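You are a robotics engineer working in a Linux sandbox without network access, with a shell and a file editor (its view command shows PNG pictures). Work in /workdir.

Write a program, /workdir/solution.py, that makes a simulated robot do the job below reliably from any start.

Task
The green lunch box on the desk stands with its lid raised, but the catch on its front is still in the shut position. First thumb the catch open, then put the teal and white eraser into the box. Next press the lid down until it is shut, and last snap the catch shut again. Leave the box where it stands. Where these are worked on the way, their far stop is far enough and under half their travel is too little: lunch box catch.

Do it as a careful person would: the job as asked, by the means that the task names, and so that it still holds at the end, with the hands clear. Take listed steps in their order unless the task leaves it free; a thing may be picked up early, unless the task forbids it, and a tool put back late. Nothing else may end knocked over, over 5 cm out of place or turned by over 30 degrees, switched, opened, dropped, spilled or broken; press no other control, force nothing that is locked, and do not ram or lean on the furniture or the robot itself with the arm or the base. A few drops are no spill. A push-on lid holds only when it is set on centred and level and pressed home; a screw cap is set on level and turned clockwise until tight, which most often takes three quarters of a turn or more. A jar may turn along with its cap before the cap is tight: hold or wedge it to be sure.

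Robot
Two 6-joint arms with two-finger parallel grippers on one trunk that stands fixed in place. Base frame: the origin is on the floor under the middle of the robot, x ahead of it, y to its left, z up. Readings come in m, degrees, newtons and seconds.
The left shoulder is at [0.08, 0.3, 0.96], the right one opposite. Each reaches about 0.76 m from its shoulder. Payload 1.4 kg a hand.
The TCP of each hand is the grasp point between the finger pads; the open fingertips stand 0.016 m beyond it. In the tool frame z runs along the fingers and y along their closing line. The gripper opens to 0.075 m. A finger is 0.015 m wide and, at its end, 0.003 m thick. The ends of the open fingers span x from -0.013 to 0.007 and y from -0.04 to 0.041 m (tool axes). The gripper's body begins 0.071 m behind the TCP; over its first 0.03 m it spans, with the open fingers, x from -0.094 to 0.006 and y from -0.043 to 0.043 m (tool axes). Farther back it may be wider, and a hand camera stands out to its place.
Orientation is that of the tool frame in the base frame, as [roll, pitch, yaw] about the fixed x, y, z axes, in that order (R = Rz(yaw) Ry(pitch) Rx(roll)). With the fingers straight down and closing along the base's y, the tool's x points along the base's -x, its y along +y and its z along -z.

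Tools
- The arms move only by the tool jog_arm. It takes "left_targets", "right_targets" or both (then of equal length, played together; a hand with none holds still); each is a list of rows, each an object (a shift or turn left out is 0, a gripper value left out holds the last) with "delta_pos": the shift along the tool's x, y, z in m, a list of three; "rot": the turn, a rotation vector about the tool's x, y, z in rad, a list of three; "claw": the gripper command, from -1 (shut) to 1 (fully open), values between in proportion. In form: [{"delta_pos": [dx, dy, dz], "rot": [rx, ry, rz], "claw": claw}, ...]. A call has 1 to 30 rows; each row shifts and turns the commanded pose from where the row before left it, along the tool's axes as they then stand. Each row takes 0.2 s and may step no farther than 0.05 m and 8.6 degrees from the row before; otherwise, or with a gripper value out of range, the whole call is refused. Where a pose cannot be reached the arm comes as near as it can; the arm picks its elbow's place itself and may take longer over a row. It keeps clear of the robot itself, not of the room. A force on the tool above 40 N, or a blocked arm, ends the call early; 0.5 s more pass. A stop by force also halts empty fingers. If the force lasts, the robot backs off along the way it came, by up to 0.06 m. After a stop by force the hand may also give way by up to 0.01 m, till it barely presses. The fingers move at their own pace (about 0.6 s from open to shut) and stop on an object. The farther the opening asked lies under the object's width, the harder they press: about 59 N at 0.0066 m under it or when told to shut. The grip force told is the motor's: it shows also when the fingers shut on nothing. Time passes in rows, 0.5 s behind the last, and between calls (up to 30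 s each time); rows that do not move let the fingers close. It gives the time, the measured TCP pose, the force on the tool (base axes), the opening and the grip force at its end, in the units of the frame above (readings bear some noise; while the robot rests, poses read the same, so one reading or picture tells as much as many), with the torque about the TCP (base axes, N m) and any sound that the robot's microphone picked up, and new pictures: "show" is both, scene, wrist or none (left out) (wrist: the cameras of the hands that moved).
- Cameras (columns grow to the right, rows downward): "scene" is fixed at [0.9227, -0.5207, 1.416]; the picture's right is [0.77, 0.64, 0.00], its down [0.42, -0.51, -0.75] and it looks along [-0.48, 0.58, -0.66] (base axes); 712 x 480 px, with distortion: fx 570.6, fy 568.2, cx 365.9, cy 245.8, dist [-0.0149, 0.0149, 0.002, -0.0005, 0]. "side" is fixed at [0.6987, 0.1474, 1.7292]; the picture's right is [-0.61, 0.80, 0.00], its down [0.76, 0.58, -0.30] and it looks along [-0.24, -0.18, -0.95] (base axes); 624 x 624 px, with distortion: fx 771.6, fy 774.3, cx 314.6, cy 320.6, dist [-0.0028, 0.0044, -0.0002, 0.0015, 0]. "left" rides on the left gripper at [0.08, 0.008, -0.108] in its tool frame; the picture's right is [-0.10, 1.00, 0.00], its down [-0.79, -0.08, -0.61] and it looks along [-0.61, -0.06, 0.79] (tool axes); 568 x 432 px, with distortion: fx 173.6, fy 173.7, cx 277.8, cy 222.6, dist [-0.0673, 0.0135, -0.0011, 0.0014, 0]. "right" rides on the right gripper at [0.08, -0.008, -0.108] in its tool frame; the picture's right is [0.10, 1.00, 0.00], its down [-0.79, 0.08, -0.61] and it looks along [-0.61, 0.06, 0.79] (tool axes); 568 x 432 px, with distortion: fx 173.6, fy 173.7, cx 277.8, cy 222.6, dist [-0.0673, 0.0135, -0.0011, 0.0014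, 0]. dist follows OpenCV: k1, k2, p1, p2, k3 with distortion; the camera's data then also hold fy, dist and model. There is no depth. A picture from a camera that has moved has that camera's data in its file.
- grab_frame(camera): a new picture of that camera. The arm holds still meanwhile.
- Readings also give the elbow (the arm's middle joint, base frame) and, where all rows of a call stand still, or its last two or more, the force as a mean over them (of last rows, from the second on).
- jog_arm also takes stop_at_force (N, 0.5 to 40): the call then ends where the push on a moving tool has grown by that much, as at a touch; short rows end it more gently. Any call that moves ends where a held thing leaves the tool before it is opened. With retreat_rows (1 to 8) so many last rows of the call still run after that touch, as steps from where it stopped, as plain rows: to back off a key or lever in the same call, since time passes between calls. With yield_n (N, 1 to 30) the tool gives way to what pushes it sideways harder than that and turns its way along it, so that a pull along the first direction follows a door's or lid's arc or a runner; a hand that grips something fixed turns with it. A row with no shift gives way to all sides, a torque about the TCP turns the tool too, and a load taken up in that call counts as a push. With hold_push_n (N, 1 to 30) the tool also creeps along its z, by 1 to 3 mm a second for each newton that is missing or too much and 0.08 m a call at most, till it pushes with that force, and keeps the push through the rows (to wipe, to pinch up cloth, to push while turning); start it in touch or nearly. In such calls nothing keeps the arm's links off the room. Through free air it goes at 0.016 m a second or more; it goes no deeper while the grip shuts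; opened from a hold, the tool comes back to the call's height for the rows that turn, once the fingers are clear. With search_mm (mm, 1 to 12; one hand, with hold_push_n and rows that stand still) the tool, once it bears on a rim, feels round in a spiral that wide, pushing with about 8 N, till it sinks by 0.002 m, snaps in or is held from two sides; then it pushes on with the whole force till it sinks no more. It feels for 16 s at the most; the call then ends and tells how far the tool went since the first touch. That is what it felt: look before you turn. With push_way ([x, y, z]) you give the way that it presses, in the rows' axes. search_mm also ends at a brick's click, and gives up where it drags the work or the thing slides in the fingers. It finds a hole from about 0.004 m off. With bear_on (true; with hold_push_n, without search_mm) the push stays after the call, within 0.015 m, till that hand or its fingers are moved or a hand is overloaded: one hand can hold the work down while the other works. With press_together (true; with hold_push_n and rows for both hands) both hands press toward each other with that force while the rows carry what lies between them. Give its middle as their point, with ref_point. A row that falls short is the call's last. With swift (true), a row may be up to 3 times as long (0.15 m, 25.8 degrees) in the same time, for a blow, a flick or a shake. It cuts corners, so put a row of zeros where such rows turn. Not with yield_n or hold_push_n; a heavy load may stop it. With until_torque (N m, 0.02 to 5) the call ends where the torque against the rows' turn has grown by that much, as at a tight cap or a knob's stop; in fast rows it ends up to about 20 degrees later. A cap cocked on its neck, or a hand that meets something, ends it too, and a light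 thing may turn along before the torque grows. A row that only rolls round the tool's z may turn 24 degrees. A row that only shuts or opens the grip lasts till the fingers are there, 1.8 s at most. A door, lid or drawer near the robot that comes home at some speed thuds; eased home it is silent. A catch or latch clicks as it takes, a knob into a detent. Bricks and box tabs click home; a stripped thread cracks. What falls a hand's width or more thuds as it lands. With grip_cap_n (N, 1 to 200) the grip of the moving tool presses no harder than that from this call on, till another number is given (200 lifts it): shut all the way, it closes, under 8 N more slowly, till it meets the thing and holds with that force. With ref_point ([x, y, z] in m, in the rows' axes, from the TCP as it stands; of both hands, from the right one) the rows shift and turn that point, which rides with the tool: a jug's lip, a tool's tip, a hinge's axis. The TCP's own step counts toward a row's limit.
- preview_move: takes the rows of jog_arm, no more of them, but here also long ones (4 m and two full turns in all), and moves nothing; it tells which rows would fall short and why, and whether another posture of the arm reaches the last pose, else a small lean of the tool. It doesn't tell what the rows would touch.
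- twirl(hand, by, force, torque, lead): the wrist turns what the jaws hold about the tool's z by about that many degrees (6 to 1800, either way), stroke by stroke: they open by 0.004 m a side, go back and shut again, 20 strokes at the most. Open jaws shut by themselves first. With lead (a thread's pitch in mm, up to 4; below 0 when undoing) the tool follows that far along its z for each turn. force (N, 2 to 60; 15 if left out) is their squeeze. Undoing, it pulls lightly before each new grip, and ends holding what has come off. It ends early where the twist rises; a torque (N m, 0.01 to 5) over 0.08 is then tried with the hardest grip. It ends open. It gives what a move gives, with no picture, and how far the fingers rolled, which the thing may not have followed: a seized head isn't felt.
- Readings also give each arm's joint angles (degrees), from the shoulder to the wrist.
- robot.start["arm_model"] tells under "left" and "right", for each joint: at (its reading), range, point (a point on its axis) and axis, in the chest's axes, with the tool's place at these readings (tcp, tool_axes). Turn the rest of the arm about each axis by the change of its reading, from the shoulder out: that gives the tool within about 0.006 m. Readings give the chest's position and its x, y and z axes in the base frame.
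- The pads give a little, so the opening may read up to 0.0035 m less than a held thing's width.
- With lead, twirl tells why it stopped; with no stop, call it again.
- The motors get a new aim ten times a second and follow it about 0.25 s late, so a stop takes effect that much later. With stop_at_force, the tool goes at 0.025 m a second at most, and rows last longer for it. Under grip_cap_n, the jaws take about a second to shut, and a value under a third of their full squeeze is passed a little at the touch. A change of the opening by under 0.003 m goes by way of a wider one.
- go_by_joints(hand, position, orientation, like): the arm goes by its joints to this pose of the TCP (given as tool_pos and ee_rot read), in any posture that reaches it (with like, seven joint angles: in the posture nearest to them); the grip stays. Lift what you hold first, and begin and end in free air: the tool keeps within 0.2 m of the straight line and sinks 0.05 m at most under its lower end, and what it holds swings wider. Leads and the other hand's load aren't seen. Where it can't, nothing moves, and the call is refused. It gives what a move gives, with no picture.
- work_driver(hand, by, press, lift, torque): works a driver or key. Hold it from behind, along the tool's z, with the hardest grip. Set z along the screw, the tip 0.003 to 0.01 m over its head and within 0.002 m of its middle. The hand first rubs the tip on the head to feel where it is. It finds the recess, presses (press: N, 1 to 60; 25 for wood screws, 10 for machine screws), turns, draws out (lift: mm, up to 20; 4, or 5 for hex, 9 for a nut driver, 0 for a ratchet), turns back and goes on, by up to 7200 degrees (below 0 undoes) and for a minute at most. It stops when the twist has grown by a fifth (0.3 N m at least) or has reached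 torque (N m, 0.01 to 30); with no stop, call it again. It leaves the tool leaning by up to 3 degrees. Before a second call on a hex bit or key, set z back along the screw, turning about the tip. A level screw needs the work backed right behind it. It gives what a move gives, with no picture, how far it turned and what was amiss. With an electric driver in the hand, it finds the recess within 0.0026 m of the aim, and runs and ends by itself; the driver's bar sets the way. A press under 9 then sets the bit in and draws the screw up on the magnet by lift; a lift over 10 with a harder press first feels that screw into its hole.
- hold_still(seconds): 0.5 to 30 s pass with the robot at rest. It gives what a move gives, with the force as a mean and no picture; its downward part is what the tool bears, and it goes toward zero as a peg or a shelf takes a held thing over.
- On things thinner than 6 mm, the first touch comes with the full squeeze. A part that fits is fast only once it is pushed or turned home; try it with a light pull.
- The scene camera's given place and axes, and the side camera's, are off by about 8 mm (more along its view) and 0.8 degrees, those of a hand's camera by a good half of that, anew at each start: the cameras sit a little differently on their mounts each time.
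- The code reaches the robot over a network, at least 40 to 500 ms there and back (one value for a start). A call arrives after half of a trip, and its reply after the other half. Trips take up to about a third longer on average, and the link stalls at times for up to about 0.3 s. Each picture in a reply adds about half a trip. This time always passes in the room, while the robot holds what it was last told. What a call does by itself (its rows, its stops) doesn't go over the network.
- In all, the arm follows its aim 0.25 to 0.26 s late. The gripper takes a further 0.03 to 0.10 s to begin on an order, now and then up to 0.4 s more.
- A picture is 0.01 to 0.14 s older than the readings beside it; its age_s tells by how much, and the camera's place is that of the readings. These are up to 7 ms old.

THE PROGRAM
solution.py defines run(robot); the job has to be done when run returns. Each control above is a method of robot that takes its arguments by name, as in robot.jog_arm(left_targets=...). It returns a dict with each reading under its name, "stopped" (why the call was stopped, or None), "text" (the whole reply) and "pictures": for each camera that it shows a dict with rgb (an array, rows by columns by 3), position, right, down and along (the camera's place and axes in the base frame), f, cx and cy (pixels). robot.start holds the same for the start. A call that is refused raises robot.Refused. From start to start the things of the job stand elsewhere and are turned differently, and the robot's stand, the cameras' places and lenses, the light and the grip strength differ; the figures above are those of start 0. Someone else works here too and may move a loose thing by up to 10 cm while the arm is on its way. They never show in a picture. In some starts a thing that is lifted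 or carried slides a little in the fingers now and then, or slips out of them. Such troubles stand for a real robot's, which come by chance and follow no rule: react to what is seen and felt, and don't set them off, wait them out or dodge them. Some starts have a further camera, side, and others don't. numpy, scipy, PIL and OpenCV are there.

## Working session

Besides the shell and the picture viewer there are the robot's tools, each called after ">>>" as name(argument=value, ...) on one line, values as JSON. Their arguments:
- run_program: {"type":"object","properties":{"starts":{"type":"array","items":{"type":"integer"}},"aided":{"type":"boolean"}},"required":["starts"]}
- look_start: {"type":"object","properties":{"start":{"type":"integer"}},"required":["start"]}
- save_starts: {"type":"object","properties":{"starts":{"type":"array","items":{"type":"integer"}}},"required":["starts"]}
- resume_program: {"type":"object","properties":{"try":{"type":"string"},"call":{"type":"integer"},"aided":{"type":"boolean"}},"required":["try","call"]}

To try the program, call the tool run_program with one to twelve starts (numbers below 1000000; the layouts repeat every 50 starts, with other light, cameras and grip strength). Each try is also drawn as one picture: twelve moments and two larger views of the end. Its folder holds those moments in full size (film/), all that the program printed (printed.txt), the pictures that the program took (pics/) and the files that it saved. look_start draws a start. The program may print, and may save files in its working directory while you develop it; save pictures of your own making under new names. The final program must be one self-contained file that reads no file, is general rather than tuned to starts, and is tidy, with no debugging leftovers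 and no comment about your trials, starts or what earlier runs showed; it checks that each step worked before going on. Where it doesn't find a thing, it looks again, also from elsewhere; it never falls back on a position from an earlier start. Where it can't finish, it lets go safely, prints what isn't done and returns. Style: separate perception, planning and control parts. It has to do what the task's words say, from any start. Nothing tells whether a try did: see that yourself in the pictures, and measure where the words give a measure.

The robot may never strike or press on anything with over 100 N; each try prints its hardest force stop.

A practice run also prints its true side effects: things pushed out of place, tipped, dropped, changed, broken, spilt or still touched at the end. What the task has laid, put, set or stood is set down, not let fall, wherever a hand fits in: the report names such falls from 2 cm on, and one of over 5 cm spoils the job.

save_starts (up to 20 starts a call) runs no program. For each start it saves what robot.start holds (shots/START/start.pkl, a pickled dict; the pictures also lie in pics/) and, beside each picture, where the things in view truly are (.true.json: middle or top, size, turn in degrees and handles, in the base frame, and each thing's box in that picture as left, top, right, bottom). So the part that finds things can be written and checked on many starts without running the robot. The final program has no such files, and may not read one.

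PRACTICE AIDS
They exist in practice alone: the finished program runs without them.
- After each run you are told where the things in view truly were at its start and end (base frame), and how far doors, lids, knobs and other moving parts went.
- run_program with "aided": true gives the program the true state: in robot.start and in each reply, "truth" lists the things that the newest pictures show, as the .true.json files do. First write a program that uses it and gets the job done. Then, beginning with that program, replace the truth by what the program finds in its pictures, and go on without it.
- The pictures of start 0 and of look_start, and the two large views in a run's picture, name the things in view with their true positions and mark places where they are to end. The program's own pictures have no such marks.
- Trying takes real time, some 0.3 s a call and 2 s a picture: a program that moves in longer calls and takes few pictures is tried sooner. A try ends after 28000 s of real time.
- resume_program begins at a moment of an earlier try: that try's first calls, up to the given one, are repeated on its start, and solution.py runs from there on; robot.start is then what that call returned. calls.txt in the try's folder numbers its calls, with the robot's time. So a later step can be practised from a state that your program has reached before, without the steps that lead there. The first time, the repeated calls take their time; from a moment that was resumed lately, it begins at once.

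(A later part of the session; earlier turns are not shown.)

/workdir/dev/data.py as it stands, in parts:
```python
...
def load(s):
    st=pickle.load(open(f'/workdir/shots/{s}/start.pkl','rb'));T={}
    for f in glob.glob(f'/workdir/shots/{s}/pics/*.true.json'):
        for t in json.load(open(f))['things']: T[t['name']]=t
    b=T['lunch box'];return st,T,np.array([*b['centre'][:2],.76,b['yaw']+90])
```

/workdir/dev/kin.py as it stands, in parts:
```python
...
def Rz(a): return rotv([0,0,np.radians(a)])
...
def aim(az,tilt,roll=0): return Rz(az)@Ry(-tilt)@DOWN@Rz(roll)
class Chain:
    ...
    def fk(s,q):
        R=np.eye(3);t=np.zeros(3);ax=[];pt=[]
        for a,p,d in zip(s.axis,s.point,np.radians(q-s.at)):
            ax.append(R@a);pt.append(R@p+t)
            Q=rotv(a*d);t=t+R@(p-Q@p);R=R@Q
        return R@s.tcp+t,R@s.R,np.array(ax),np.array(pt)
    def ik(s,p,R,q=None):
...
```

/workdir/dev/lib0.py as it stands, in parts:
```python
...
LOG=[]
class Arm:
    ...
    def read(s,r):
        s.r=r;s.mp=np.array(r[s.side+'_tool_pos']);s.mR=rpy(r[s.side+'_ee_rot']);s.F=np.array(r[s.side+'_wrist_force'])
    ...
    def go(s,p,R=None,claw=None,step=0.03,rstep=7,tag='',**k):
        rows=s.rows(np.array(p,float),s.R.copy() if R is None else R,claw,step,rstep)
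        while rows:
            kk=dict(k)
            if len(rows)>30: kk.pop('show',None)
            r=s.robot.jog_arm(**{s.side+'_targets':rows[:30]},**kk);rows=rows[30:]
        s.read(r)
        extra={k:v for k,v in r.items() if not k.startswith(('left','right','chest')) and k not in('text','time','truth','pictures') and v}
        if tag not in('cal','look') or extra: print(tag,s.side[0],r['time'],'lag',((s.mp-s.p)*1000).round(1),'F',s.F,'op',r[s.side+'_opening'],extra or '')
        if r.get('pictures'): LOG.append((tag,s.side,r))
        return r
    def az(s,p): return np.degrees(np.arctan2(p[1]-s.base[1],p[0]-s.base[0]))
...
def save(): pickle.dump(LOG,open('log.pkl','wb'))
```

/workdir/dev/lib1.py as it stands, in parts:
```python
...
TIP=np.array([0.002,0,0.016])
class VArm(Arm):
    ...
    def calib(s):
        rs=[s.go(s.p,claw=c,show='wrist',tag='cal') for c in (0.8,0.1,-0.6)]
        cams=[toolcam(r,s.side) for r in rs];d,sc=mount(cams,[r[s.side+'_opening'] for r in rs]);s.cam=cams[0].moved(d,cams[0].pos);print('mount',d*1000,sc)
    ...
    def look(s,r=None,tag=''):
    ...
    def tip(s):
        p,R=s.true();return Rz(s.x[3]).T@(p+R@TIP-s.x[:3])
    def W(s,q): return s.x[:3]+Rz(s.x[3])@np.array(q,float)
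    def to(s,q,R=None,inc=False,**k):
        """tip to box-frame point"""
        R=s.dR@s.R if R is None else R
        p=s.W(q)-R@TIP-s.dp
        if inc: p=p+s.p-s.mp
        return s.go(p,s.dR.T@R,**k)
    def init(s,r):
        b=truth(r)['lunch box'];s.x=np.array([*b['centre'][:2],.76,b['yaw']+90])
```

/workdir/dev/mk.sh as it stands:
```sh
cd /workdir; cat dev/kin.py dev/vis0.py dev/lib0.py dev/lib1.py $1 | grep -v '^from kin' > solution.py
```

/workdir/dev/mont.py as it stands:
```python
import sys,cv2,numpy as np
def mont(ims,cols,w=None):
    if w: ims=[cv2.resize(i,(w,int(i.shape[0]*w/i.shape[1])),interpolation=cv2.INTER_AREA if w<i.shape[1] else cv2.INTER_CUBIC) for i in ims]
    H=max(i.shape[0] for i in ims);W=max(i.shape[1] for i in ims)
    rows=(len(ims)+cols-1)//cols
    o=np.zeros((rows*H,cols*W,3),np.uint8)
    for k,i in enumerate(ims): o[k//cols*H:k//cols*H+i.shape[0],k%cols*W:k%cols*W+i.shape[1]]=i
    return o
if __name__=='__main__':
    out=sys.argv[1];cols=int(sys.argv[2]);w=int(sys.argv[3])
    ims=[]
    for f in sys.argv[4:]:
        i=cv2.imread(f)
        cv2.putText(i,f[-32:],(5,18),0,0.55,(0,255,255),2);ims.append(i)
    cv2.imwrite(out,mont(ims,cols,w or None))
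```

>>> run_program(starts=[8], aided=true)

```text
start 8: the program ran to its end; ended at 26 s after 22 calls; force stops 0; side effects: none; picture: runs/005_start8/film.png
truly, at the start (base frame, m): lunch box catch middle [0.437, -0.15, 0.807], turned to 0.0 degrees (shut 0.0, open 80.0); eraser middle [0.541, 0.159, 0.766], turned 41.0 degrees; lunch box middle [0.515, -0.15, 0.781], turned -90.0 degrees; lunch box lid middle [0.589, -0.15, 0.881], turned to 75.0 degrees (shut 0.0, open 105.0); rear wheel middle [0.658, 0.36, 0.766], turned to 0.0 degrees (shut 0.0, open 360.0); toy car middle [0.665, 0.34, 0.773], turned -70.0 degrees; front wheel middle [0.672, 0.32, 0.766], turned to 0.0 degrees (shut 0.0, open 360.0); tumbler middle [0.73, -0.32, 0.806], turned -90.0 degrees; coin middle [0.7, 0.2, 0.761], turned -90.0 degrees; letter block middle [0.775, 0.3, 0.777], turned -102.0 degrees; notebook middle [0.74, -0.1, 0.766], turned -86.0 degrees; coin middle [0.78, 0.2, 0.761], turned -90.0 degrees; baseball cap middle [0.756, 0.487, 0.811], turned -65.0 degrees; sponge middle [0.72, -0.56, 0.778]; pencil middle [0.725, 0.04, 0.764], turned -8.0 degrees; coin middle [0.79, 0.145, 0.761], turned -90.0 degrees
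truly, at the end (base frame, m): lunch box catch middle [0.402, -0.154, 0.807], turned to 0.0 degrees (shut 0.0, open 80.0); eraser middle [0.541, 0.159, 0.766], turned 41.0 degrees; lunch box middle [0.48, -0.151, 0.781], turned -88.0 degrees; lunch box lid middle [0.592, -0.147, 0.87], turned to 105.0 degrees (shut 0.0, open 105.0); rear wheel middle [0.658, 0.36, 0.766], turned to 0.0 degrees (shut 0.0, open 360.0); toy car middle [0.665, 0.34, 0.773], turned -70.0 degrees; front wheel middle [0.672, 0.32, 0.766], turned to 0.0 degrees (shut 0.0, open 360.0); notebook middle [0.74, -0.1, 0.766], turned -86.0 degrees; coin middle [0.7, 0.2, 0.761], turned -90.0 degrees; tumbler middle [0.73, -0.32, 0.806], turned -90.0 degrees; pencil middle [0.725, 0.04, 0.764], turned -8.0 degrees; letter block middle [0.775, 0.3, 0.777], turned -102.0 degrees; coin middle [0.78, 0.2, 0.761], turned -90.0 degrees; baseball cap middle [0.756, 0.487, 0.811], turned -65.0 degrees; coin middle [0.79, 0.145, 0.761], turned -90.0 degrees
truly, parts that move: lunch box catch turns from 0 (shut) to 80 (open) degrees: 0 at the start, 0 to 0.6 on the way, 0 at the end; lunch box lid turns from 0 (shut) to 105 (open) degrees: 75 at the start, 75 to 105 on the way, 105 at the end; rear wheel turns from 0 (shut) to 360 (open) degrees: 0 at the start, 0 to 0 on the way, 0 at the end; front wheel turns from 0 (shut) to 360 (open) degrees: 0 at the start, 0 to 0 on the way, 0 at the end
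 -0.2] n 125 med 0.14 | box ([0.515, -0.15, 0.781], -90.0, 0) lid 75.4 catch 0.2
 r 14.4 lag [9.8 0.4 3.7] F [6.7 2.5 0.5] op 0.0001 
  LOOK  tip [-58.5  -0.3  45.9] dp [ 1.6 -7.7 -4.7] dR [ 0.1  1.6 -0.3] n 123 med 0.15 | box ([0.515, -0.15, 0.781], -90.0, 0) lid 75.7 catch 0.4
 r 15.5 lag [12.3  0.7  3.4] F [5.1 0.8 0.3] op 0.0001 
  LOOK  tip [-58.5  -0.3  46. ] dp [ 2.  -8.  -4.3] dR [ 0.1  1.5 -0.2] n 121 med 0.15 | box ([0.515, -0.15, 0.781], -90.0, 0) lid 79.1 catch 0.5
 r 16.5 lag [11.8  1.1  4.2] F [5.6 1.5 0.7] op 0.0001 
  LOOK  tip [-58.8  -0.6  46.8] dp [ 1.2 -8.7 -4.4] dR [0.1 1.6 0.1] n 118 med 0.16 | box ([0.511, -0.15, 0.781], -90.0, 0) lid 105.0 catch 0.5
 r 17.6 lag [12.7  1.1  4.8] F [ 4.   1.2 -0.5] op 0.0001 
  LOOK  tip [-58.9  -0.4  47.1] dp [ 2.1 -8.6 -4.6] dR [0.1 1.5 0. ] n 119 med 0.21 | box ([0.51, -0.15, 0.781], -90.0, 0) lid 105.0 catch 0.4
 r 18.6 lag [12.2  1.3  4.8] F [4.3 0.7 0.9] op 0.0001 
  LOOK  tip [-59.1  -0.6  47.3] dp [ 1.5 -9.  -4.4] dR [0.2 1.5 0.3] n 117 med 0.2 | box ([0.506, -0.15, 0.781], -90.0, 0) lid 105.0 catch 0.5
 r 19.7 lag [13.9  1.3  5. ] F [5.3 0.7 1.5] op 0.0001 
  LOOK  tip [-59.2  -0.5  47.5] dp [ 1.5 -7.9 -4.5] dR [0.1 1.4 0.2] n 118 med 0.22 | box ([0.505, -0.149, 0.781], -90.0, 0) lid 105.0 catch 0.6
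 r 20.7 lag [13.4  1.8  5.3] F [ 6.6  2.  -1.2] op 0.0001 
  LOOK  tip [-59.2  -0.4  47.6] dp [ 2.1 -8.3 -4.7] dR [0.1 1.5 0.3] n 117 med 0.18 | box ([0.502, -0.149, 0.781], -90.0, 0) lid 105.0 catch 0.5
 r 21.7 lag [13.5  1.6  5.4] F [5.7 1.4 0.4] op 0.0001 
  LOOK  tip [-59.3  -0.4  47.8] dp [ 1.8 -8.1 -4.6] dR [0.1 1.5 0.3] n 117 med 0.2 | box ([0.499, -0.149, 0.781], -90.0, 0) lid 105.0 catch 0.5
 r 22.7 lag [14.1  1.9  5.7] F [3.7 0.4 0.5] op 0.0001 
  LOOK  tip [-59.5  -0.5  48.1] dp [ 2.  -8.5 -4.7] dR [0.1 1.4 0.4] n 117 med 0.18 | box ([0.497, -0.149, 0.781], -90.0, 0) lid 105.0 catch 0.6
 r 23.8 lag [14.9  2.2  5.7] F [6.  2.2 0. ] op 0.0001 
  LOOK  tip [-59.3  -0.3  48.1] dp [ 2.4 -8.6 -4.7] dR [0.  1.5 0.3] n 118 med 0.22 | box ([0.495, -0.149, 0.782], -90.0, 0) lid 105.0 catch 0.5
 r 24.8 lag [14.6  2.   5.4] F [ 4.7 -0.7  0.3] op 0.0001 
  LOOK  tip [-59.4  -0.6  48.1] dp [ 1.5 -8.7 -4.3] dR [0.1 1.4 0.2] n 117 med 0.19 | box ([0.491, -0.149, 0.781], -90.0, 0) lid 105.0 catch 0.5
 r 26.0 lag [-0.5 -5.2 -7.9] F [ 1.3 -0.7 -2.6] op 0.0001 
  LOOK  tip [-64.6  -2.6  64.2] dp [ 1.5 -7.3 -4.6] dR [ 0.1  1.6 -0.1] n 116 med 0.17 | box ([0.48, -0.151, 0.781], -88.0, 0) lid 105.0 catch 0.0
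```

```bash
cd /workdir; head -22 runs/005_start8/printed.txt | cut -c1-200; python3 dev/mont.py dev/m1.png 3 500 runs/005_start8/pics/{008,011,013}_right.png runs/005_start8/film/{04,06,08}*.png
```

```text
 r 1.1 lag [-1.8  0.9 -6.8] F [ 0.  -0.5 -2.9] op 0.0749 
 r 2.9 lag [-0.5 -0.1 -1.5] F [3.2 0.4 0.6] op 0.0749 
mount [-4.75 -1.75  0.    0.    0.    0.  ] 0.7692837120219521
 r 8.0 lag [-3.   0.9  2.6] F [-6.6 -2.9  0.5] op 0.0001 
  LOOK  tip [-63.1  -3.7  88.3] dp [ 0.3 -4.5 -4.1] dR [ 0.1  1.7 -0.2] n 118 med 0.12 | box ([0.515, -0.15, 0.781], -90.0, 0) lid 75.0 catch 0.0
 r 9.2 lag [2.1 1.3 5.9] F [ 0.2 -0.3  1.1] op 0.0001 
  LOOK  tip [-51.6   0.1  76.5] dp [ 1.5 -5.8 -3.6] dR [ 0.2  1.7 -0.3] n 132 med 0.09 | box ([0.515, -0.15, 0.781], -90.0, 0) lid 75.0 catch 0.0
 r 11.2 lag [3.1 0.  6.1] F [-1.  -0.6  2.5] op 0.0001 
  LOOK  tip [-57.1  -2.1  50. ] dp [ 1.2 -6.9 -3.9] dR [ 0.2  1.6 -0.4] n 124 med 0.11 | box ([0.515, -0.15, 0.781], -90.0, 0) lid 75.0 catch 0.0
 r 12.3 lag [ 3.4 -0.4  4.9] F [ 0.5 -0.8  1. ] op 0.0001 
  LOOK  tip [-59.5  -0.7  47.8] dp [ 1.3 -7.3 -3.9] dR [ 0.2  1.6 -0.2] n 125 med 0.13 | box ([0.515, -0.15, 0.781], -90.0, 0) lid 75.1 catch 0.0
 r 13.3 lag [ 7.  -0.1  3.7] F [3.3 1.2 1.2] op 0.0001 
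  LOOK  tip [-58.7  -0.3  46.3] dp [ 1.4 -7.3 -4.3] dR [ 0.1  1.7 -0.2] n 125 med 0.14 | box ([0.515, -0.15, 0.781], -90.0, 0) lid 75.4 catch 0.2
 r 14.4 lag [9.8 0.4 3.7] F [6.7 2.5 0.5] op 0.0001 
  LOOK  tip [-58.5  -0.3  45.9] dp [ 1.6 -7.7 -4.7] dR [ 0.1  1.6 -0.3] n 123 med 0.15 | box ([0.515, -0.15, 0.781], -90.0, 0) lid 75.7 catch 0.4
 r 15.5 lag [12.3  0.7  3.4] F [5.1 0.8 0.3] op 0.0001 
  LOOK  tip [-58.5  -0.3  46. ] dp [ 2.  -8.  -4.3] dR [ 0.1  1.5 -0.2] n 121 med 0.15 | box ([0.515, -0.15, 0.781], -90.0, 0) lid 79.1 catch 0.5
 r 16.5 lag [11.8  1.1  4.2] F [5.6 1.5 0.7] op 0.0001 
  LOOK  tip [-58.8  -0.6  46.8] dp [ 1.2 -8.7 -4.4] dR [0.1 1.6 0.1] n 118 med 0.16 | box ([0.511, -0.15, 0.781], -90.0, 0) lid 105.0 catch 0.5
 r 17.6 lag [12.7  1.1  4.8] F [ 4.   1.2 -0.5] op 0.0001 
  LOOK  tip [-58.9  -0.4  47.1] dp [ 2.1 -8.6 -4.6] dR [0.1 1.5 0. ] n 119 med 0.21 | box ([0.51, -0.15, 0.781], -90.0, 0) lid 105.0 catch 0.4
 r 18.6 lag [12.2  1.3  4.8] F [4.3 0.7 0.9] op 0.0001 
```

View /workdir/dev/m1.png

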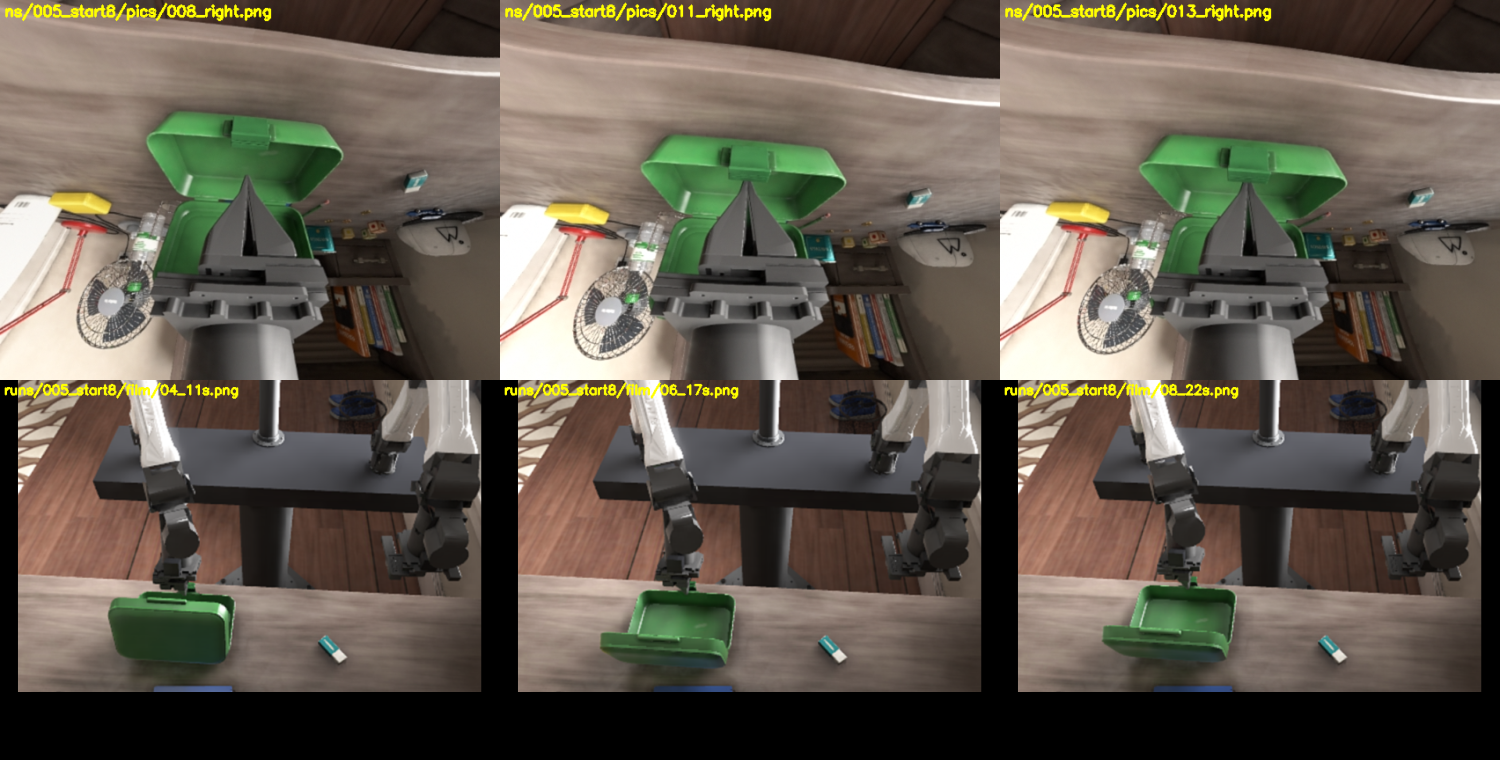

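```bash
cd /workdir; cat > dev/e4.py <<'E'
def run(robot):
    a=VArm(robot,'right');a.init(robot.start);yaw=a.x[3]
    b=VArm(robot,'left');b.init(robot.start)
    b.go(b.p+[0,0,0.04]);Rl=aim(b.az(b.W([0,.06,0])),42)
    b.to([-.08,.14,.13],Rl);b.calib()
    b.look(b.to([-.03,.08,.08],Rl,claw=-1,show='wrist'))
    b.look(b.to([0,.06,.03],Rl,show='wrist',step=.01))
    for z in (.005,-.005,-.015,-.025):
        b.look(b.to([0,.06,z],Rl,show='wrist',step=.005))
    a.go(a.p+[0,0,0.04]);R=aim(yaw+15,25)
    a.to([-.11,-.03,.13],R);a.calib()
    a.look(a.to([-.06,0,.09],R,claw=-1,show='both'))
    a.look(a.to([-.052,0,.07],R,show='wrist',step=.01))
    a.look(a.to([-.056,0,.050],R,inc=True,show='both',step=.005))
    for i in range(14):
        a.look(a.go(a.p+Rz(yaw)@[-.004,0,0],show='wrist'))
        if a.catch>40: break
    a.look(a.go(a.p+[0,0,0],show='both'))
    save()
E
sh dev/mk.sh dev/e4.py
```

```text
(no output)
```

>>> run_program(starts=[8], aided=true)

```text
start 8: the program ran to its end; ended at 44 s after 34 calls; force stops 0; side effects: lunch box is still touched; lunch box catch is still touched; picture: runs/006_start8/film.png
truly, at the start (base frame, m): lunch box catch middle [0.437, -0.15, 0.807], turned to 0.0 degrees (shut 0.0, open 80.0); eraser middle [0.541, 0.159, 0.766], turned 41.0 degrees; lunch box middle [0.515, -0.15, 0.781], turned -90.0 degrees; lunch box lid middle [0.589, -0.15, 0.881], turned to 75.0 degrees (shut 0.0, open 105.0); rear wheel middle [0.658, 0.36, 0.766], turned to 0.0 degrees (shut 0.0, open 360.0); toy car middle [0.665, 0.34, 0.773], turned -70.0 degrees; front wheel middle [0.672, 0.32, 0.766], turned to 0.0 degrees (shut 0.0, open 360.0); tumbler middle [0.73, -0.32, 0.806], turned -90.0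 degrees; coin middle [0.7, 0.2, 0.761], turned -90.0 degrees; letter block middle [0.775, 0.3, 0.777], turned -102.0 degrees; notebook middle [0.74, -0.1, 0.766], turned -86.0 degrees; coin middle [0.78, 0.2, 0.761], turned -90.0 degrees; baseball cap middle [0.756, 0.487, 0.811], turned -65.0 degrees; sponge middle [0.72, -0.56, 0.778]; pencil middle [0.725, 0.04, 0.764], turned -8.0 degrees; coin middle [0.79, 0.145, 0.761], turned -90.0 degrees
truly, at the end (base frame, m): lunch box catch middle [0.42, -0.152, 0.807], turned to 0.8 degrees (shut 0.0, open 80.0); eraser middle [0.541, 0.159, 0.766], turned 41.0 degrees; lunch box middle [0.498, -0.162, 0.781], turned -97.0 degrees; lunch box lid middle [0.609, -0.176, 0.87], turned to 105.0 degrees (shut 0.0, open 105.0); notebook middle [0.74, -0.1, 0.766], turned -86.0 degrees; pencil middle [0.725, 0.04, 0.764], turned -8.0 degrees; tumbler middle [0.73, -0.32, 0.806], turned -90.0 degrees; coin middle [0.7, 0.2, 0.761], turned -90.0 degrees; coin middle [0.79, 0.145, 0.761], turned -90.0 degrees; coin middle [0.78, 0.2, 0.761], turned -90.0 degrees; money tin middle [0.875, 0.13, 0.805], turned -90.0 degrees; front wheel middle [0.672, 0.32, 0.766], turned to 0.0 degrees (shut 0.0, open 360.0)
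truly, parts that move: lunch box catch turns from 0 (shut) to 80 (open) degrees: 0 at the start, 0 to 0.8 on the way, 0.8 at the end; lunch box lid turns from 0 (shut) to 105 (open) degrees: 75 at the start, 75 to 105 on the way, 105 at the end; rear wheel turns from 0 (shut) to 360 (open) degrees: 0 at the start, 0 to 0 on the way, 0 at the end; front wheel turns from 0 (shut) to 360 (open) degrees: 0 at the start, 0 to 0 on the way, 0 at the end
1.0, 0) lid 105.0 catch 0.0
 r 32.6 lag [ 6.6 -2.1 -0.8] F [ 6.1  1.8 -1.2] op 0.0001 
  LOOK  tip [-60.6  -5.9  48.2] dp [-0.8 -7.7 -2.5] dR [-0.1  1.9 -0.3] n 114 med 0.25 | box ([0.526, -0.159, 0.781], -91.0, 0) lid 105.0 catch 0.5
 r 33.6 lag [ 8.3 -1.4  0. ] F [ 8.2  3.2 -1.3] op 0.0001 
  LOOK  tip [-60.9  -5.9  48.8] dp [-1.  -7.4 -2.8] dR [-0.1  1.9 -0.7] n 116 med 0.28 | box ([0.524, -0.159, 0.781], -92.0, 0) lid 105.0 catch 0.6
 r 34.7 lag [10.1 -1.4  0.8] F [ 6.8  0.1 -1.6] op 0.0001 
  LOOK  tip [-61.2  -5.9  49.4] dp [-1.2 -7.4 -3. ] dR [-0.   1.8 -0.2] n 118 med 0.24 | box ([0.522, -0.159, 0.781], -92.0, 0) lid 105.0 catch 0.6
 r 35.7 lag [ 9.8 -0.1  1.6] F [ 5.2  1.2 -1. ] op 0.0001 
  LOOK  tip [-61.7  -5.9  50.3] dp [-0.5 -7.7 -2.9] dR [ 0.   1.8 -0.2] n 118 med 0.26 | box ([0.519, -0.159, 0.781], -93.0, 0) lid 105.0 catch 0.7
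 r 36.8 lag [11.2  0.7  2. ] F [ 5.1  0.2 -0.5] op 0.0001 
  LOOK  tip [-61.9  -6.   50.8] dp [-1.2 -7.5 -2.8] dR [ 0.1  1.7 -0.4] n 119 med 0.22 | box ([0.516, -0.159, 0.781], -94.0, 0) lid 105.0 catch 0.6
 r 37.8 lag [10.9  0.1  2.6] F [ 5.4  1.5 -1. ] op 0.0001 
  LOOK  tip [-62.3  -6.4  51.4] dp [-1.3 -8.3 -2.9] dR [0.1 1.6 0. ] n 119 med 0.26 | box ([0.512, -0.16, 0.781], -94.0, 0) lid 105.0 catch 0.8
 r 38.9 lag [11.1  0.9  2.9] F [ 6.8  1.6 -0.6] op 0.0001 
  LOOK  tip [-62.4  -6.2  51.7] dp [-0.7 -8.8 -2.9] dR [0.1 1.7 0.1] n 122 med 0.23 | box ([0.509, -0.161, 0.781], -95.0, 0) lid 105.0 catch 0.6
 r 39.9 lag [12.4  1.   3.1] F [ 3.6  0.7 -0.8] op 0.0001 
  LOOK  tip [-62.5  -6.6  51.9] dp [-0.2 -8.2 -2.9] dR [ 0.2  1.5 -0.5] n 122 med 0.27 | box ([0.507, -0.161, 0.781], -96.0, 0) lid 105.0 catch 0.7
 r 40.9 lag [12.4  1.   4.1] F [ 7.2  1.  -0.4] op 0.0001 
  LOOK  tip [-62.9  -6.7  52.6] dp [-0.6 -8.3 -3.2] dR [0.1 1.6 0.1] n 121 med 0.28 | box ([0.503, -0.161, 0.781], -96.0, 0) lid 105.0 catch 0.8
 r 42.0 lag [13.1  1.2  4.5] F [ 7.9  1.8 -1.2] op 0.0001 
  LOOK  tip [-63.2  -6.4  53.2] dp [-0.6 -8.1 -3. ] dR [ 0.   1.7 -0.6] n 120 med 0.26 | box ([0.5, -0.162, 0.781], -97.0, 0) lid 105.0 catch 0.7
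 r 43.0 lag [14.6  1.1  4.7] F [ 6.4  1.9 -0.6] op 0.0001 
  LOOK  tip [-63.4  -6.6  53.5] dp [-0.4 -8.2 -2.9] dR [ 0.   1.6 -0.1] n 121 med 0.27 | box ([0.498, -0.162, 0.781], -97.0, 0) lid 105.0 catch 0.8
 r 44.0 lag [14.4  1.2  4.5] F [ 5.   0.4 -0.6] op 0.0001 
  LOOK  tip [-63.3  -6.6  53.5] dp [-0.2 -8.3 -2.7] dR [ 0.1  1.6 -0.1] n 122 med 0.25 | box ([0.498, -0.162, 0.781], -97.0, 0) lid 105.0 catch 0.8
```

```bash
cd /workdir; d=$(ls -d runs/* | tail -1); head -22 $d/printed.txt | cut -c1-200; python3 dev/mont.py dev/m1.png 3 500 $d/pics/*_left.png $d/film/11*.png; ls $d/pics | grep png | tr '\n' ' '
```

```text
 l 1.1 lag [-2.5  0.7 -6.5] F [-3.9  0.4 -2.2] op 0.075 
 l 4.1 lag [0.6 2.5 4.7] F [ 2.2 -2.1  0.9] op 0.075 
mount [ 0.75  2.25 -2.5   0.    0.    0.  ] 0.8150366596126023
 l 9.3 lag [-1.1  4.5  2.7] F [-6.   6.3  1.3] op 0.0 
  LOOK  tip [-34.   78.3  89.4] dp [-3.8 -6.3  6.3] dR [-1.2 -2.8  2.3] n 129 med 0.1 | box ([0.515, -0.15, 0.781], -90.0, 0) lid 75.0 catch 0.0
 l 11.5 lag [-0.3 -0.9  4.8] F [-9.9  7.8  1.6] op 0.0 
  LOOK  tip [-1.4 56.9 33.2] dp [-5.2 -8.5  4.5] dR [-1.1 -3.3  2.3] n 139 med 0.18 | box ([0.515, -0.15, 0.781], -90.0, 0) lid 75.0 catch 0.0
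 l 13.3 lag [-1.1 -1.5  4.6] F [-4.9  2.1  1.3] op 0.0 
  LOOK  tip [-0.  58.3  9. ] dp [-4.2 -8.6  3.8] dR [-1.1 -3.6  2.3] n 132 med 0.23 | box ([0.515, -0.15, 0.781], -90.0, 0) lid 75.0 catch 0.0
 l 14.5 lag [ 1.3 -2.5  9.8] F [ 0.2 -0.5  1.6] op 0.0 
  LOOK  tip [ 1.5 57.1  5. ] dp [-4.1 -8.9  3.9] dR [-1.2 -3.5  2.3] n 133 med 0.23 | box ([0.515, -0.15, 0.781], -90.0, 0) lid 75.0 catch 0.0
 l 15.9 lag [ 4.7 -5.6 19. ] F [-4.5  2.9  5.2] op 0.0 
  LOOK  tip [ 2.1 56.6  5.6] dp [-5.  -8.4  5.2] dR [-1.3 -3.1  2.7] n 143 med 0.43 | box ([0.517, -0.152, 0.781], -90.0, 0) lid 90.3 catch 0.0
 l 17.4 lag [ 10.6 -10.4  29.3] F [-7.9  5.8  6.4] op 0.0 
  LOOK  tip [ 1.5 56.8  5.9] dp [-5.5 -7.5  6.3] dR [-1.4 -2.3  1.8] n 119 med 0.38 | box ([0.525, -0.159, 0.781], -91.0, 0) lid 105.0 catch 0.0
 r 18.6 lag [-2.1  1.  -6.4] F [-4.8  0.5 -2.3] op 0.0749 
 r 20.3 lag [ 0.3 -2.3 -2. ] F [7.4 1.1 0.9] op 0.0749 
mount [-6.5  -0.25  2.75  0.    0.    0.  ] 0.7873713407726006
 r 25.2 lag [-2.3 -2.1  1.3] F [-5.6 -2.7  0.2] op 0.0001 
  LOOK  tip [-74.2  -0.8  89.8] dp [-1.2 -6.5 -1.3] dR [-0.   2.  -0.3] n 96 med 0.16 | box ([0.525, -0.159, 0.781], -91.0, 0) lid 105.0 catch 0.0
 r 26.8 lag [-3.9  1.2  0.4] F [-0.6 -0.1  0.4] op 0.0001 
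  LOOK  tip [-57.3   2.3  69.8] dp [-2.3 -5.3 -1.9] dR [0. 2. 0.] n 116 med 0.17 | box ([0.525, -0.159, 0.781], -91.0, 0) lid 105.0 catch 0.0
000_left.png 000_right.png 000_scene.png 000_side.png 003_left.png 005_left.png 006_left.png 007_left.png 008_left.png 010_left.png 011_left.png 012_left.png 013_left.png 017_right.png 018_right.png 019_right.png 021_right.png 021_scene.png 022_right.png 023_right.png 023_scene.png 024_right.png 025_right.png 026_right.png 027_right.png 028_right.png 030_right.png 031_right.png 032_right.png 033_right.png 034_right.png 036_right.png 037_right.png 038_right.png 039_right.png 040_right.png 040_scene.png 
```

```bash
cd /workdir; cat > dev/t7.py <<'E'
import sys,pickle,glob;sys.path.insert(0,'dev')
from vis0 import *
np.set_printoptions(precision=2,suppress=True,linewidth=200)
a=cv2.imread('runs/005_start8/pics/000_right.png').astype(float);b=cv2.imread('runs/006_start8/pics/000_right.png').astype(float)
print('start picture diff',np.abs(a-b).mean(), open('runs/005_start8/pics/000_right.json').read()[:120],open('runs/006_start8/pics/000_right.json').read()[:120])
st=pickle.load(open('shots/8/start.pkl','rb'))
L=pickle.load(open('runs/006_start8/log.pkl','rb'))
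for tag,side,r in L:
    c=Chain(st,side);q=np.array(r[side+'_joint angles'])[c.USED];p,R,ax,pt=c.fk(q)
    tau=np.cross(ax,p-pt)@r[side+'_wrist_force']+ax@r[side+'_ft_torque']
    print(side[0],r['time'],q,'tau',tau,'fk err',(p-r[side+'_tool_pos'])*1000)
E
python3 dev/t7.py | head -18
python3 - <<'E'
p='/workdir/dev/lib0.py';s=open(p).read()
s=s.replace("        if r.get('pictures'): LOG.append((tag,s.side,r))\n","        r['cmd']=(s.p.copy(),s.R.copy());LOG.append((tag,s.side,r))\n")
open(p,'w').write(s)
E
cat > dev/e5.py <<'E'
def run(robot):
    b=VArm(robot,'left');b.init(robot.start)
    LOG.append(('start','',robot.start))
    b.go(b.p+[0,0,0.04])
    for tilt,az,roll,P in ((42,-30,0,[.56,.05]),(10,0,0,[.45,.25]),(35,20,60,[.5,.28])):
        R=aim(az,tilt,roll);b.go([*P,.85],R,claw=-1);b.go([*P,.785],R)
        for z in (.77,.755,.74,.725,.74,.755,.77): b.go([*P,z],R,step=.005)
        b.go([*P,.85],R)
    R=aim(-20,30);b.go([.5,.2,.81],R)
    r=b.go([.5,.2,.73],R,stop_at_force=5,step=.005,tag='stop');print(r['text'][:300],b.mp)
    for i in range(2): b.go(b.p,tag='zero');print(b.mp)
    b.go(b.p+[0,0,.06],tag='up60');print(b.mp)
    b.go(b.p+[0,0,-.02],tag='down20');print(b.mp)
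    save()
E
sh dev/mk.sh dev/e5.py
```

```text
start picture diff 0.0 {"position": [0.3195, -0.3082, 0.9913], "right": [-0.102, 0.9948, 0.0076], "down": [0.7834, 0.0756, 0.6169], "along": [0 {"position": [0.3195, -0.3082, 0.9913], "right": [-0.102, 0.9948, 0.0076], "down": [0.7834, 0.0756, 0.6169], "along": [0
l 5.2 [ 39.   20.5 104.9  12.3  88.8  -0.8] tau [ 0.36 -0.79 -0.32  0.04 -0.11  0.05] fk err [-0.19 -0.04 -0.48]
l 6.3 [ 39.1  20.5 104.9  12.2  89.1  -0.8] tau [-0.53 -0.32 -0.12  0.02  0.16 -0.03] fk err [ 0.22 -0.24 -0.17]
l 7.4 [ 39.1  20.5 104.9  12.3  89.1  -1. ] tau [-0.19 -0.4  -0.03  0.12  0.04  0.01] fk err [ 0.04  0.11 -0.39]
l 9.3 [40.8 40.1 86.4 11.5 90.   0.1] tau [-0.41  0.24  2.21  1.67  0.09 -0.07] fk err [ 0.   -0.44  0.61]
l 11.5 [39.3 55.1 71.2 14.1 87.  -1.8] tau [ 0.15  1.01  3.26  2.42 -0.03  0.08] fk err [-0.57  0.08 -0.4 ]
l 13.3 [39.  58.  71.  12.1 86.4 -2. ] tau [ 0.8   0.2   1.21  0.96 -0.22  0.16] fk err [-0.28 -0.32 -0.29]
l 14.5 [39.  58.6 71.1 11.  86.5 -2. ] tau [ 0.16 -0.86 -0.56 -0.15 -0.04 -0.01] fk err [-0.23 -0.21 -0.51]
l 15.9 [39.  59.  71.1  9.5 86.4 -2. ] tau [ 0.35 -1.9   0.    0.58 -0.11  0.06] fk err [-0.41 -0.31 -0.45]
l 17.4 [39.  60.4 69.6  7.3 86.5 -2.4] tau [ 0.34 -1.97  0.77  1.13 -0.15  0.06] fk err [ 0.38 -0.01  0.43]
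r 21.3 [ 19.1   9.1 113.3  33.4  91.4   3.7] tau [-0.42  0.11 -0.45 -0.47  0.16 -0.05] fk err [-0.45 -0.09 -0.26]
r 22.4 [ 19.1   9.1 113.3  33.4  91.4   3.7] tau [-0.2   0.16 -0.5  -0.5   0.08 -0.07] fk err [-0.45 -0.19 -0.26]
r 23.6 [ 19.1   9.1 113.3  33.4  91.4   3.7] tau [-0.05 -0.09 -0.85 -0.64  0.    0.01] fk err [-0.45 -0.09 -0.26]
r 25.2 [ 21.   22.9 104.1  28.4  92.    5.3] tau [-0.21  0.56  2.08  1.51  0.05 -0.04] fk err [-0.11  0.42  0.28]
r 26.8 [ 20.6  26.9 103.6  23.2  92.7   4.6] tau [-0.   -0.02  0.16  0.19 -0.    0.05] fk err [ 0.26 -0.36  0.08]
r 28.4 [ 20.3  28.  104.7  19.2  93.    4.4] tau [-0.15 -1.01 -1.15 -0.47 -0.02 -0.04] fk err [-0.08 -0.02  0.03]
r 29.5 [ 20.3  28.  105.8  18.6  93.1   4.4] tau [-0.07 -1.27 -1.09 -0.39 -0.04 -0.02] fk err [0.27 0.17 0.28]
r 30.5 [ 20.4  27.8 106.6  17.5  93.3   4.4] tau [-0.35 -0.74 -1.38 -0.8   0.02 -0.01] fk err [0.   0.1  0.19]
```

>>> run_program(starts=[8], aided=true)

```text
start 8: the program ran to its end; ended at 54 s after 37 calls; force stops 0; side effects: none; picture: runs/007_start8/film.png
truly, at the start (base frame, m): lunch box catch middle [0.437, -0.15, 0.807], turned to 0.0 degrees (shut 0.0, open 80.0); eraser middle [0.541, 0.159, 0.766], turned 41.0 degrees; lunch box middle [0.515, -0.15, 0.781], turned -90.0 degrees; lunch box lid middle [0.589, -0.15, 0.881], turned to 75.0 degrees (shut 0.0, open 105.0); rear wheel middle [0.658, 0.36, 0.766], turned to 0.0 degrees (shut 0.0, open 360.0); toy car middle [0.665, 0.34, 0.773], turned -70.0 degrees; front wheel middle [0.672, 0.32, 0.766], turned to 0.0 degrees (shut 0.0, open 360.0); tumbler middle [0.73, -0.32, 0.806], turned -90.0 degrees; coin middle [0.7, 0.2, 0.761], turned -90.0 degrees; letter block middle [0.775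, 0.3, 0.777], turned -102.0 degrees; notebook middle [0.74, -0.1, 0.766], turned -86.0 degrees; coin middle [0.78, 0.2, 0.761], turned -90.0 degrees; baseball cap middle [0.756, 0.487, 0.811], turned -65.0 degrees; sponge middle [0.72, -0.56, 0.778]; pencil middle [0.725, 0.04, 0.764], turned -8.0 degrees; coin middle [0.79, 0.145, 0.761], turned -90.0 degrees
truly, at the end (base frame, m): lunch box catch middle [0.437, -0.15, 0.807], turned to 0.0 degrees (shut 0.0, open 80.0); eraser middle [0.541, 0.159, 0.766], turned 41.0 degrees; lunch box middle [0.515, -0.15, 0.781], turned -90.0 degrees; lunch box lid middle [0.589, -0.15, 0.881], turned to 75.0 degrees (shut 0.0, open 105.0); coin middle [0.7, 0.2, 0.761], turned -90.0 degrees; front wheel middle [0.672, 0.32, 0.766], turned to 0.0 degrees (shut 0.0, open 360.0); toy car middle [0.665, 0.34, 0.773], turned -70.0 degrees; rear wheel middle [0.658, 0.36, 0.766], turned to 0.0 degrees (shut 0.0, open 360.0); pencil middle [0.725, 0.04, 0.764], turned -8.0 degrees; coin middle [0.78, 0.2, 0.761], turned -90.0 degrees; letter block middle [0.775, 0.3, 0.777], turned -102.0 degrees; coin middle [0.79, 0.145, 0.761], turned -90.0 degrees; tumbler middle [0.73, -0.32, 0.806], turned -90.0 degrees; money tin middle [0.875, 0.13, 0.805], turned -90.0 degrees; notebook middle [0.74, -0.1, 0.766], turned -86.0 degrees; letter block middle [0.86, 0.345, 0.777], turned -85.0 degrees
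truly, parts that move: lunch box catch turns from 0 (shut) to 80 (open) degrees: 0 at the start, 0 to 0 on the way, 0 at the end; lunch box lid turns from 0 (shut) to 105 (open) degrees: 75 at the start, 75 to 75 on the way, 75 at the end; rear wheel turns from 0 (shut) to 360 (open) degrees: 0 at the start, 0 to 0 on the way, 0 at the end; front wheel turns from 0 (shut) to 360 (open) degrees: 0 at the start, 0 to 0 on the way, 0 at the end
0.0001 
 l 13.8 lag [11.3 -4.1 12.3] F [ 3.2 -0.3  1.8] op 0.0001 
 l 15.2 lag [ 5.3 -1.  -1.9] F [ 2.1 -1.5 -1.2] op 0.0001 
 l 16.5 lag [ -0.5   2.1 -10.1] F [-0.8  0.5 -1.5] op 0.0001 
 l 18.7 lag [ 2.8 -1.9 -6.2] F [ 7.1 -1.4 -0.8] op 0.0001 
 l 20.0 lag [ 1.4 -0.8  3.8] F [ 0.1 -0.1  2.4] op 0.0001 
 l 21.4 lag [ 1.3 -1.3  4.9] F [-0.2 -0.3  2.5] op 0.0001 
 l 22.9 lag [ 1.5 -1.  19.1] F [-5.6  0.6  9.8] op 0.0001 
 l 24.3 lag [ 1.5 -0.9 33.6] F [-6.6  0.8 17.5] op 0.0001 
 l 25.8 lag [ 1.7 -0.6 48.1] F [-9.9  1.4 26.3] op 0.0001 
 l 27.2 lag [ 1.7 -0.7 33.5] F [-6.9  1.3 19.3] op 0.0001 
 l 28.6 lag [ 1.6 -0.9 18.9] F [-2.8  0.   9.9] op 0.0001 
 l 30.1 lag [ 1.6 -1.1  4.4] F [-2.  -0.6  1. ] op 0.0001 
 l 31.3 lag [-1.  -0.5 -4.4] F [-1.3 -0.4 -2.4] op 0.0001 
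 l 33.3 lag [-0.2  1.3 -4.8] F [ 6.4 -2.6 -1.2] op 0.0001 
 l 34.6 lag [ 1.5 -0.3  4.7] F [1.2 0.8 2.3] op 0.0001 
 l 36.0 lag [ 1.3 -0.4  3.8] F [1.9 0.2 1. ] op 0.0001 
 l 37.5 lag [ 2.2  0.7 11.7] F [-3.3 -0.3  6.5] op 0.0001 
 l 38.9 lag [ 2.4  0.8 25.2] F [-9.6 -2.1 14.8] op 0.0001 
 l 40.3 lag [ 2.7  0.7 39.2] F [-16.3  -5.2  23.5] op 0.0001 
 l 41.8 lag [ 2.6  0.5 24.7] F [-8.1 -4.8 13.5] op 0.0001 
 l 43.2 lag [ 2.3  0.4 10.7] F [-2.2 -3.2  3.9] op 0.0001 
 l 44.6 lag [ 1.   0.4 -2.9] F [ 2.9 -1.3 -3.9] op 0.0001 
 l 45.9 lag [-3.1  0.7 -6.9] F [-3.1  1.2 -2.4] op 0.0001 
 l 47.5 lag [-2.6  1.4  0.5] F [-3.7 -0.8  1.9] op 0.0001 
stop l 50.5 lag [ 1.3 -0.1 40.5] F [ 1.1 -0.5 -0.6] op 0.0001 {'stopped': "stopped in row 12 (left hand): the force on the tool changed by as much as was asked; the commanded pose now lies on the row's line, as far along as the tool got", 'stopped in row 12 (left hand)': "the force on the tool changed by as much as was asked; the commanded pose now lies on the row's line, as far along as the tool got"}
time: 50.5
left_tool_pos: [0.5013, 0.1999, 0.7705]
left_ee_rot: [179.3, 30.4, 159.5]
left_wrist_force: [1.1, -0.5, -0.6]
left_ft_torque: [0.0, 0.05, -0.01]
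left_opening: 0.0001
left_finger_force: 43.8
left_joint angles: [12.2, 37.8, 0.0, 107.9, 4.1, 86.5, -7.2]
left_elbow: [0.237, 0.2628, 1.1674]
ri [0.5013 0.1999 0.7705]
zero l 51.3 lag [ 1.  -0.5 40.3] F [ 1.7 -0.7  0.9] op 0.0001 
[0.501  0.1995 0.7703]
zero l 52.1 lag [ 1.2 -0.1 40.4] F [ 0.9 -0.5 -1.1] op 0.0001 
[0.5012 0.1999 0.7704]
up60 l 53.4 lag [-3.1  0.9 34. ] F [-0.1 -0.2 -2.8] op 0.0001 
[0.4969 0.2009 0.824 ]
down20 l 54.2 lag [ 4.7 -0.7 49.3] F [ 0.2 -0.3  2.3] op 0.0001 
[0.5047 0.1993 0.8193]
```

```bash
cd /workdir; cat > dev/t8.py <<'E'
import sys,pickle,glob;sys.path.insert(0,'dev')
from vis0 import *
np.set_printoptions(precision=2,suppress=True,linewidth=200)
L=pickle.load(open('runs/007_start8/log.pkl','rb'));st=L[0][2];X=[];Y=[]
for tag,side,r in L[1:32]:
    c=Chain(st,side);q=np.array(r[side+'_joint angles'])[c.USED];p,R,ax,pt=c.fk(q)
    tau=np.cross(ax,p-pt)@r[side+'_wrist_force']+ax@r[side+'_ft_torque']
    qc,e=c.ik(*r['cmd'],q);X.append(np.radians(q-qc));Y.append(tau)
    if r['time']<18 or 22<r['time']<26 or 37<r['time']<41: print(r['time'],'dq',q-qc,'tau',tau,'F',r[side+'_wrist_force'],'z',r[side+'_tool_pos'][2])
X=np.array(X);Y=np.array(Y)
for j in range(6): k=np.polyfit(X[:,j],Y[:,j],1);print(j,k,np.std(np.polyval(k,X[:,j])-Y[:,j]))
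E
python3 dev/t8.py
```

```text
1.1 dq [-0.08  0.47  0.92 -0.49 -0.    0.03] tau [-0.17  0.79  1.47  0.78  0.08  0.01] F [-3.9, 0.4, -2.2] z 0.9231
3.9 dq [-0.51 -0.85  0.91  0.27 -0.13  0.37] tau [-0.14  1.32  3.2   2.17  0.04  0.03] F [-8.7, 4.5, -0.3] z 0.8515
5.2 dq [-0.3  -0.91  0.07  0.37 -0.12  0.48] tau [-0.52 -1.69 -1.21 -0.44  0.1   0.  ] F [1.1, 0.5, 3.1] z 0.7922
6.6 dq [-0.3  -0.92  0.02  0.33 -0.12  0.28] tau [-0.34 -1.29  0.05  0.35  0.08  0.02] F [-2.8, 2.0, 3.8] z 0.7779
8.1 dq [-0.2  -1.43 -0.14  0.89 -0.12  0.28] tau [-0.2  -1.76 -0.1   0.27  0.01  0.04] F [-3.5, 2.1, 4.8] z 0.7676
9.5 dq [-0.21 -3.18 -0.14  1.74 -0.13  0.28] tau [-0.37 -3.88 -0.12  0.59  0.06  0.02] F [-8.3, 4.8, 10.6] z 0.7668
10.9 dq [-0.21 -4.69 -0.08  1.79 -0.13  0.27] tau [-0.38 -6.04  0.09  1.    0.    0.03] F [-14.3, 7.8, 16.8] z 0.7657
12.4 dq [-0.21 -2.48 -0.34 -0.26 -0.13  0.28] tau [-0.8  -3.49 -0.82 -0.03  0.21 -0.05] F [-4.6, 3.8, 8.3] z 0.7664
13.8 dq [-0.21 -0.56 -0.29 -2.22 -0.13  0.28] tau [-0.63 -1.62 -1.72 -0.9   0.15 -0.07] F [3.2, -0.3, 1.8] z 0.7673
15.2 dq [-0.2   0.78 -0.28 -1.76 -0.12  0.18] tau [ 0.21  0.02 -0.64 -0.5  -0.09  0.06] F [2.1, -1.5, -1.2] z 0.7681
16.5 dq [-0.21  1.06  0.2  -0.53 -0.13  0.17] tau [-0.04  0.82  0.73  0.29  0.02 -0.02] F [-0.8, 0.5, -1.5] z 0.8399
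22.9 dq [ 0.15 -2.6  -0.54  2.56 -0.02 -0.14] tau [ 0.03 -2.8  -0.01  1.19 -0.04  0.  ] F [-5.6, 0.6, 9.8] z 0.7741
24.3 dq [ 0.15 -4.58 -0.95  5.06 -0.02 -0.14] tau [ 0.05 -5.42 -1.13  1.5   0.03 -0.07] F [-6.6, 0.8, 17.5] z 0.7736
25.8 dq [ 0.05 -6.66 -1.28  7.47 -0.02 -0.14] tau [-0.08 -8.12 -1.66  2.29  0.04 -0.04] F [-9.9, 1.4, 26.3] z 0.7731
37.5 dq [-0.1  -1.7  -0.51  1.94  0.31  0.32] tau [ 0.16 -1.98 -0.26  0.24  0.36 -0.04] F [-3.3, -0.3, 6.5] z 0.7667
38.9 dq [ 0.8  -3.49 -0.31  3.14  2.81  0.22] tau [ 1.08 -4.33 -0.04  0.71  0.79 -0.08] F [-9.6, -2.1, 14.8] z 0.7652
40.3 dq [ 1.7  -5.37 -0.11  4.63  5.31 -0.38] tau [ 2.57 -6.86  0.08  1.08  1.18 -0.08] F [-16.3, -5.2, 23.5] z 0.7642
0 [72.41  0.04] 0.3545696629276602
1 [67.66 -0.23] 0.6827482635942108
2 [105.22   0.07] 0.7298313778278251
3 [16.5  -0.01] 0.6477816658149148
4 [8.3  0.01] 0.22517138739758338
5 [-2.79 -0.  ] 0.055414596740494294
```

```bash
cd /workdir; cat >> dev/lib1.py <<'E'
KQ=np.array([80,80,80,10,10,10.]);FR=np.array([.4,1.,.8,.08,.04,.04])
def _q(s): return np.array(s.r[s.side+'_joint angles'])[Chain.USED]
def _jac(s,q):
    p,R,ax,pt=s.chain.fk(q);return np.cross(ax,p+R@TIP-pt)
def _force(s):
    q=_q(s);qc,e=s.chain.ik(s.p,s.R,q);J=_jac(s,q)
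    return np.linalg.lstsq(J/FR[:,None],KQ*np.radians(qc-q)/FR,rcond=None)[0]
def _push(s,q,R,F,**k):
    p=s.W(q)-R@TIP-s.dp;Rr=s.dR.T@R;qq,e=s.chain.ik(p,Rr,_q(s))
    qq=qq+np.degrees(_jac(s,qq)@(Rz(s.x[3])@np.array(F,float))/KQ);p,Rr,_,_=s.chain.fk(qq)
    r=s.go(p,Rr,**k);print('     force',(Rz(s.x[3]).T@_force(s)).round(1));return r
VArm.push=_push;VArm.force=_force
_init=VArm.init
def _i(s,r): _init(s,r);s.chain=Chain(s.robot.start,s.side)
VArm.init=_i
E
cat > dev/e6.py <<'E'
def run(robot):
    a=VArm(robot,'right');a.init(robot.start);yaw=a.x[3]
    b=VArm(robot,'left');b.init(robot.start)
    a.go(a.p+[0,0,0.04]);R=aim(yaw+15,25)
    a.to([-.11,-.03,.13],R);a.calib()
    a.look(a.to([-.06,0,.09],R,claw=-1,show='both'))
    b.go(b.p+[0,0,0.04]);Rl=aim(b.az(b.W([0,.06,0])),42)
    b.to([-.08,.14,.13],Rl);b.calib()
    b.look(b.to([-.03,.08,.08],Rl,claw=-1,show='wrist'))
    b.look(b.to([0,.06,.03],Rl,show='wrist',step=.01))
    b.look(b.to([0,.06,.004],Rl,show='wrist',step=.01))
    q=b.tip();q[2]=.003
    for f in (4,10,18):
        b.look(b.push(q,Rl,[0,0,-f],show='wrist',step=.005))
    a.x=b.x
    a.look(a.to([-.052,0,.07],R,show='wrist',step=.01))
    a.look(a.to([-.056,0,.050],R,inc=True,show='both',step=.005))
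    for f in (1,2,3,4,5,6,7,8,9,10,12):
        a.look(a.push([-.06,0,.049],R,[-f,0,-.3*f],show='wrist',step=.004))
        if a.catch>40: break
    a.look(a.go(a.p+[0,0,0],show='both'))
    save()
E
sh dev/mk.sh dev/e6.py
```

```text
(no output)
```

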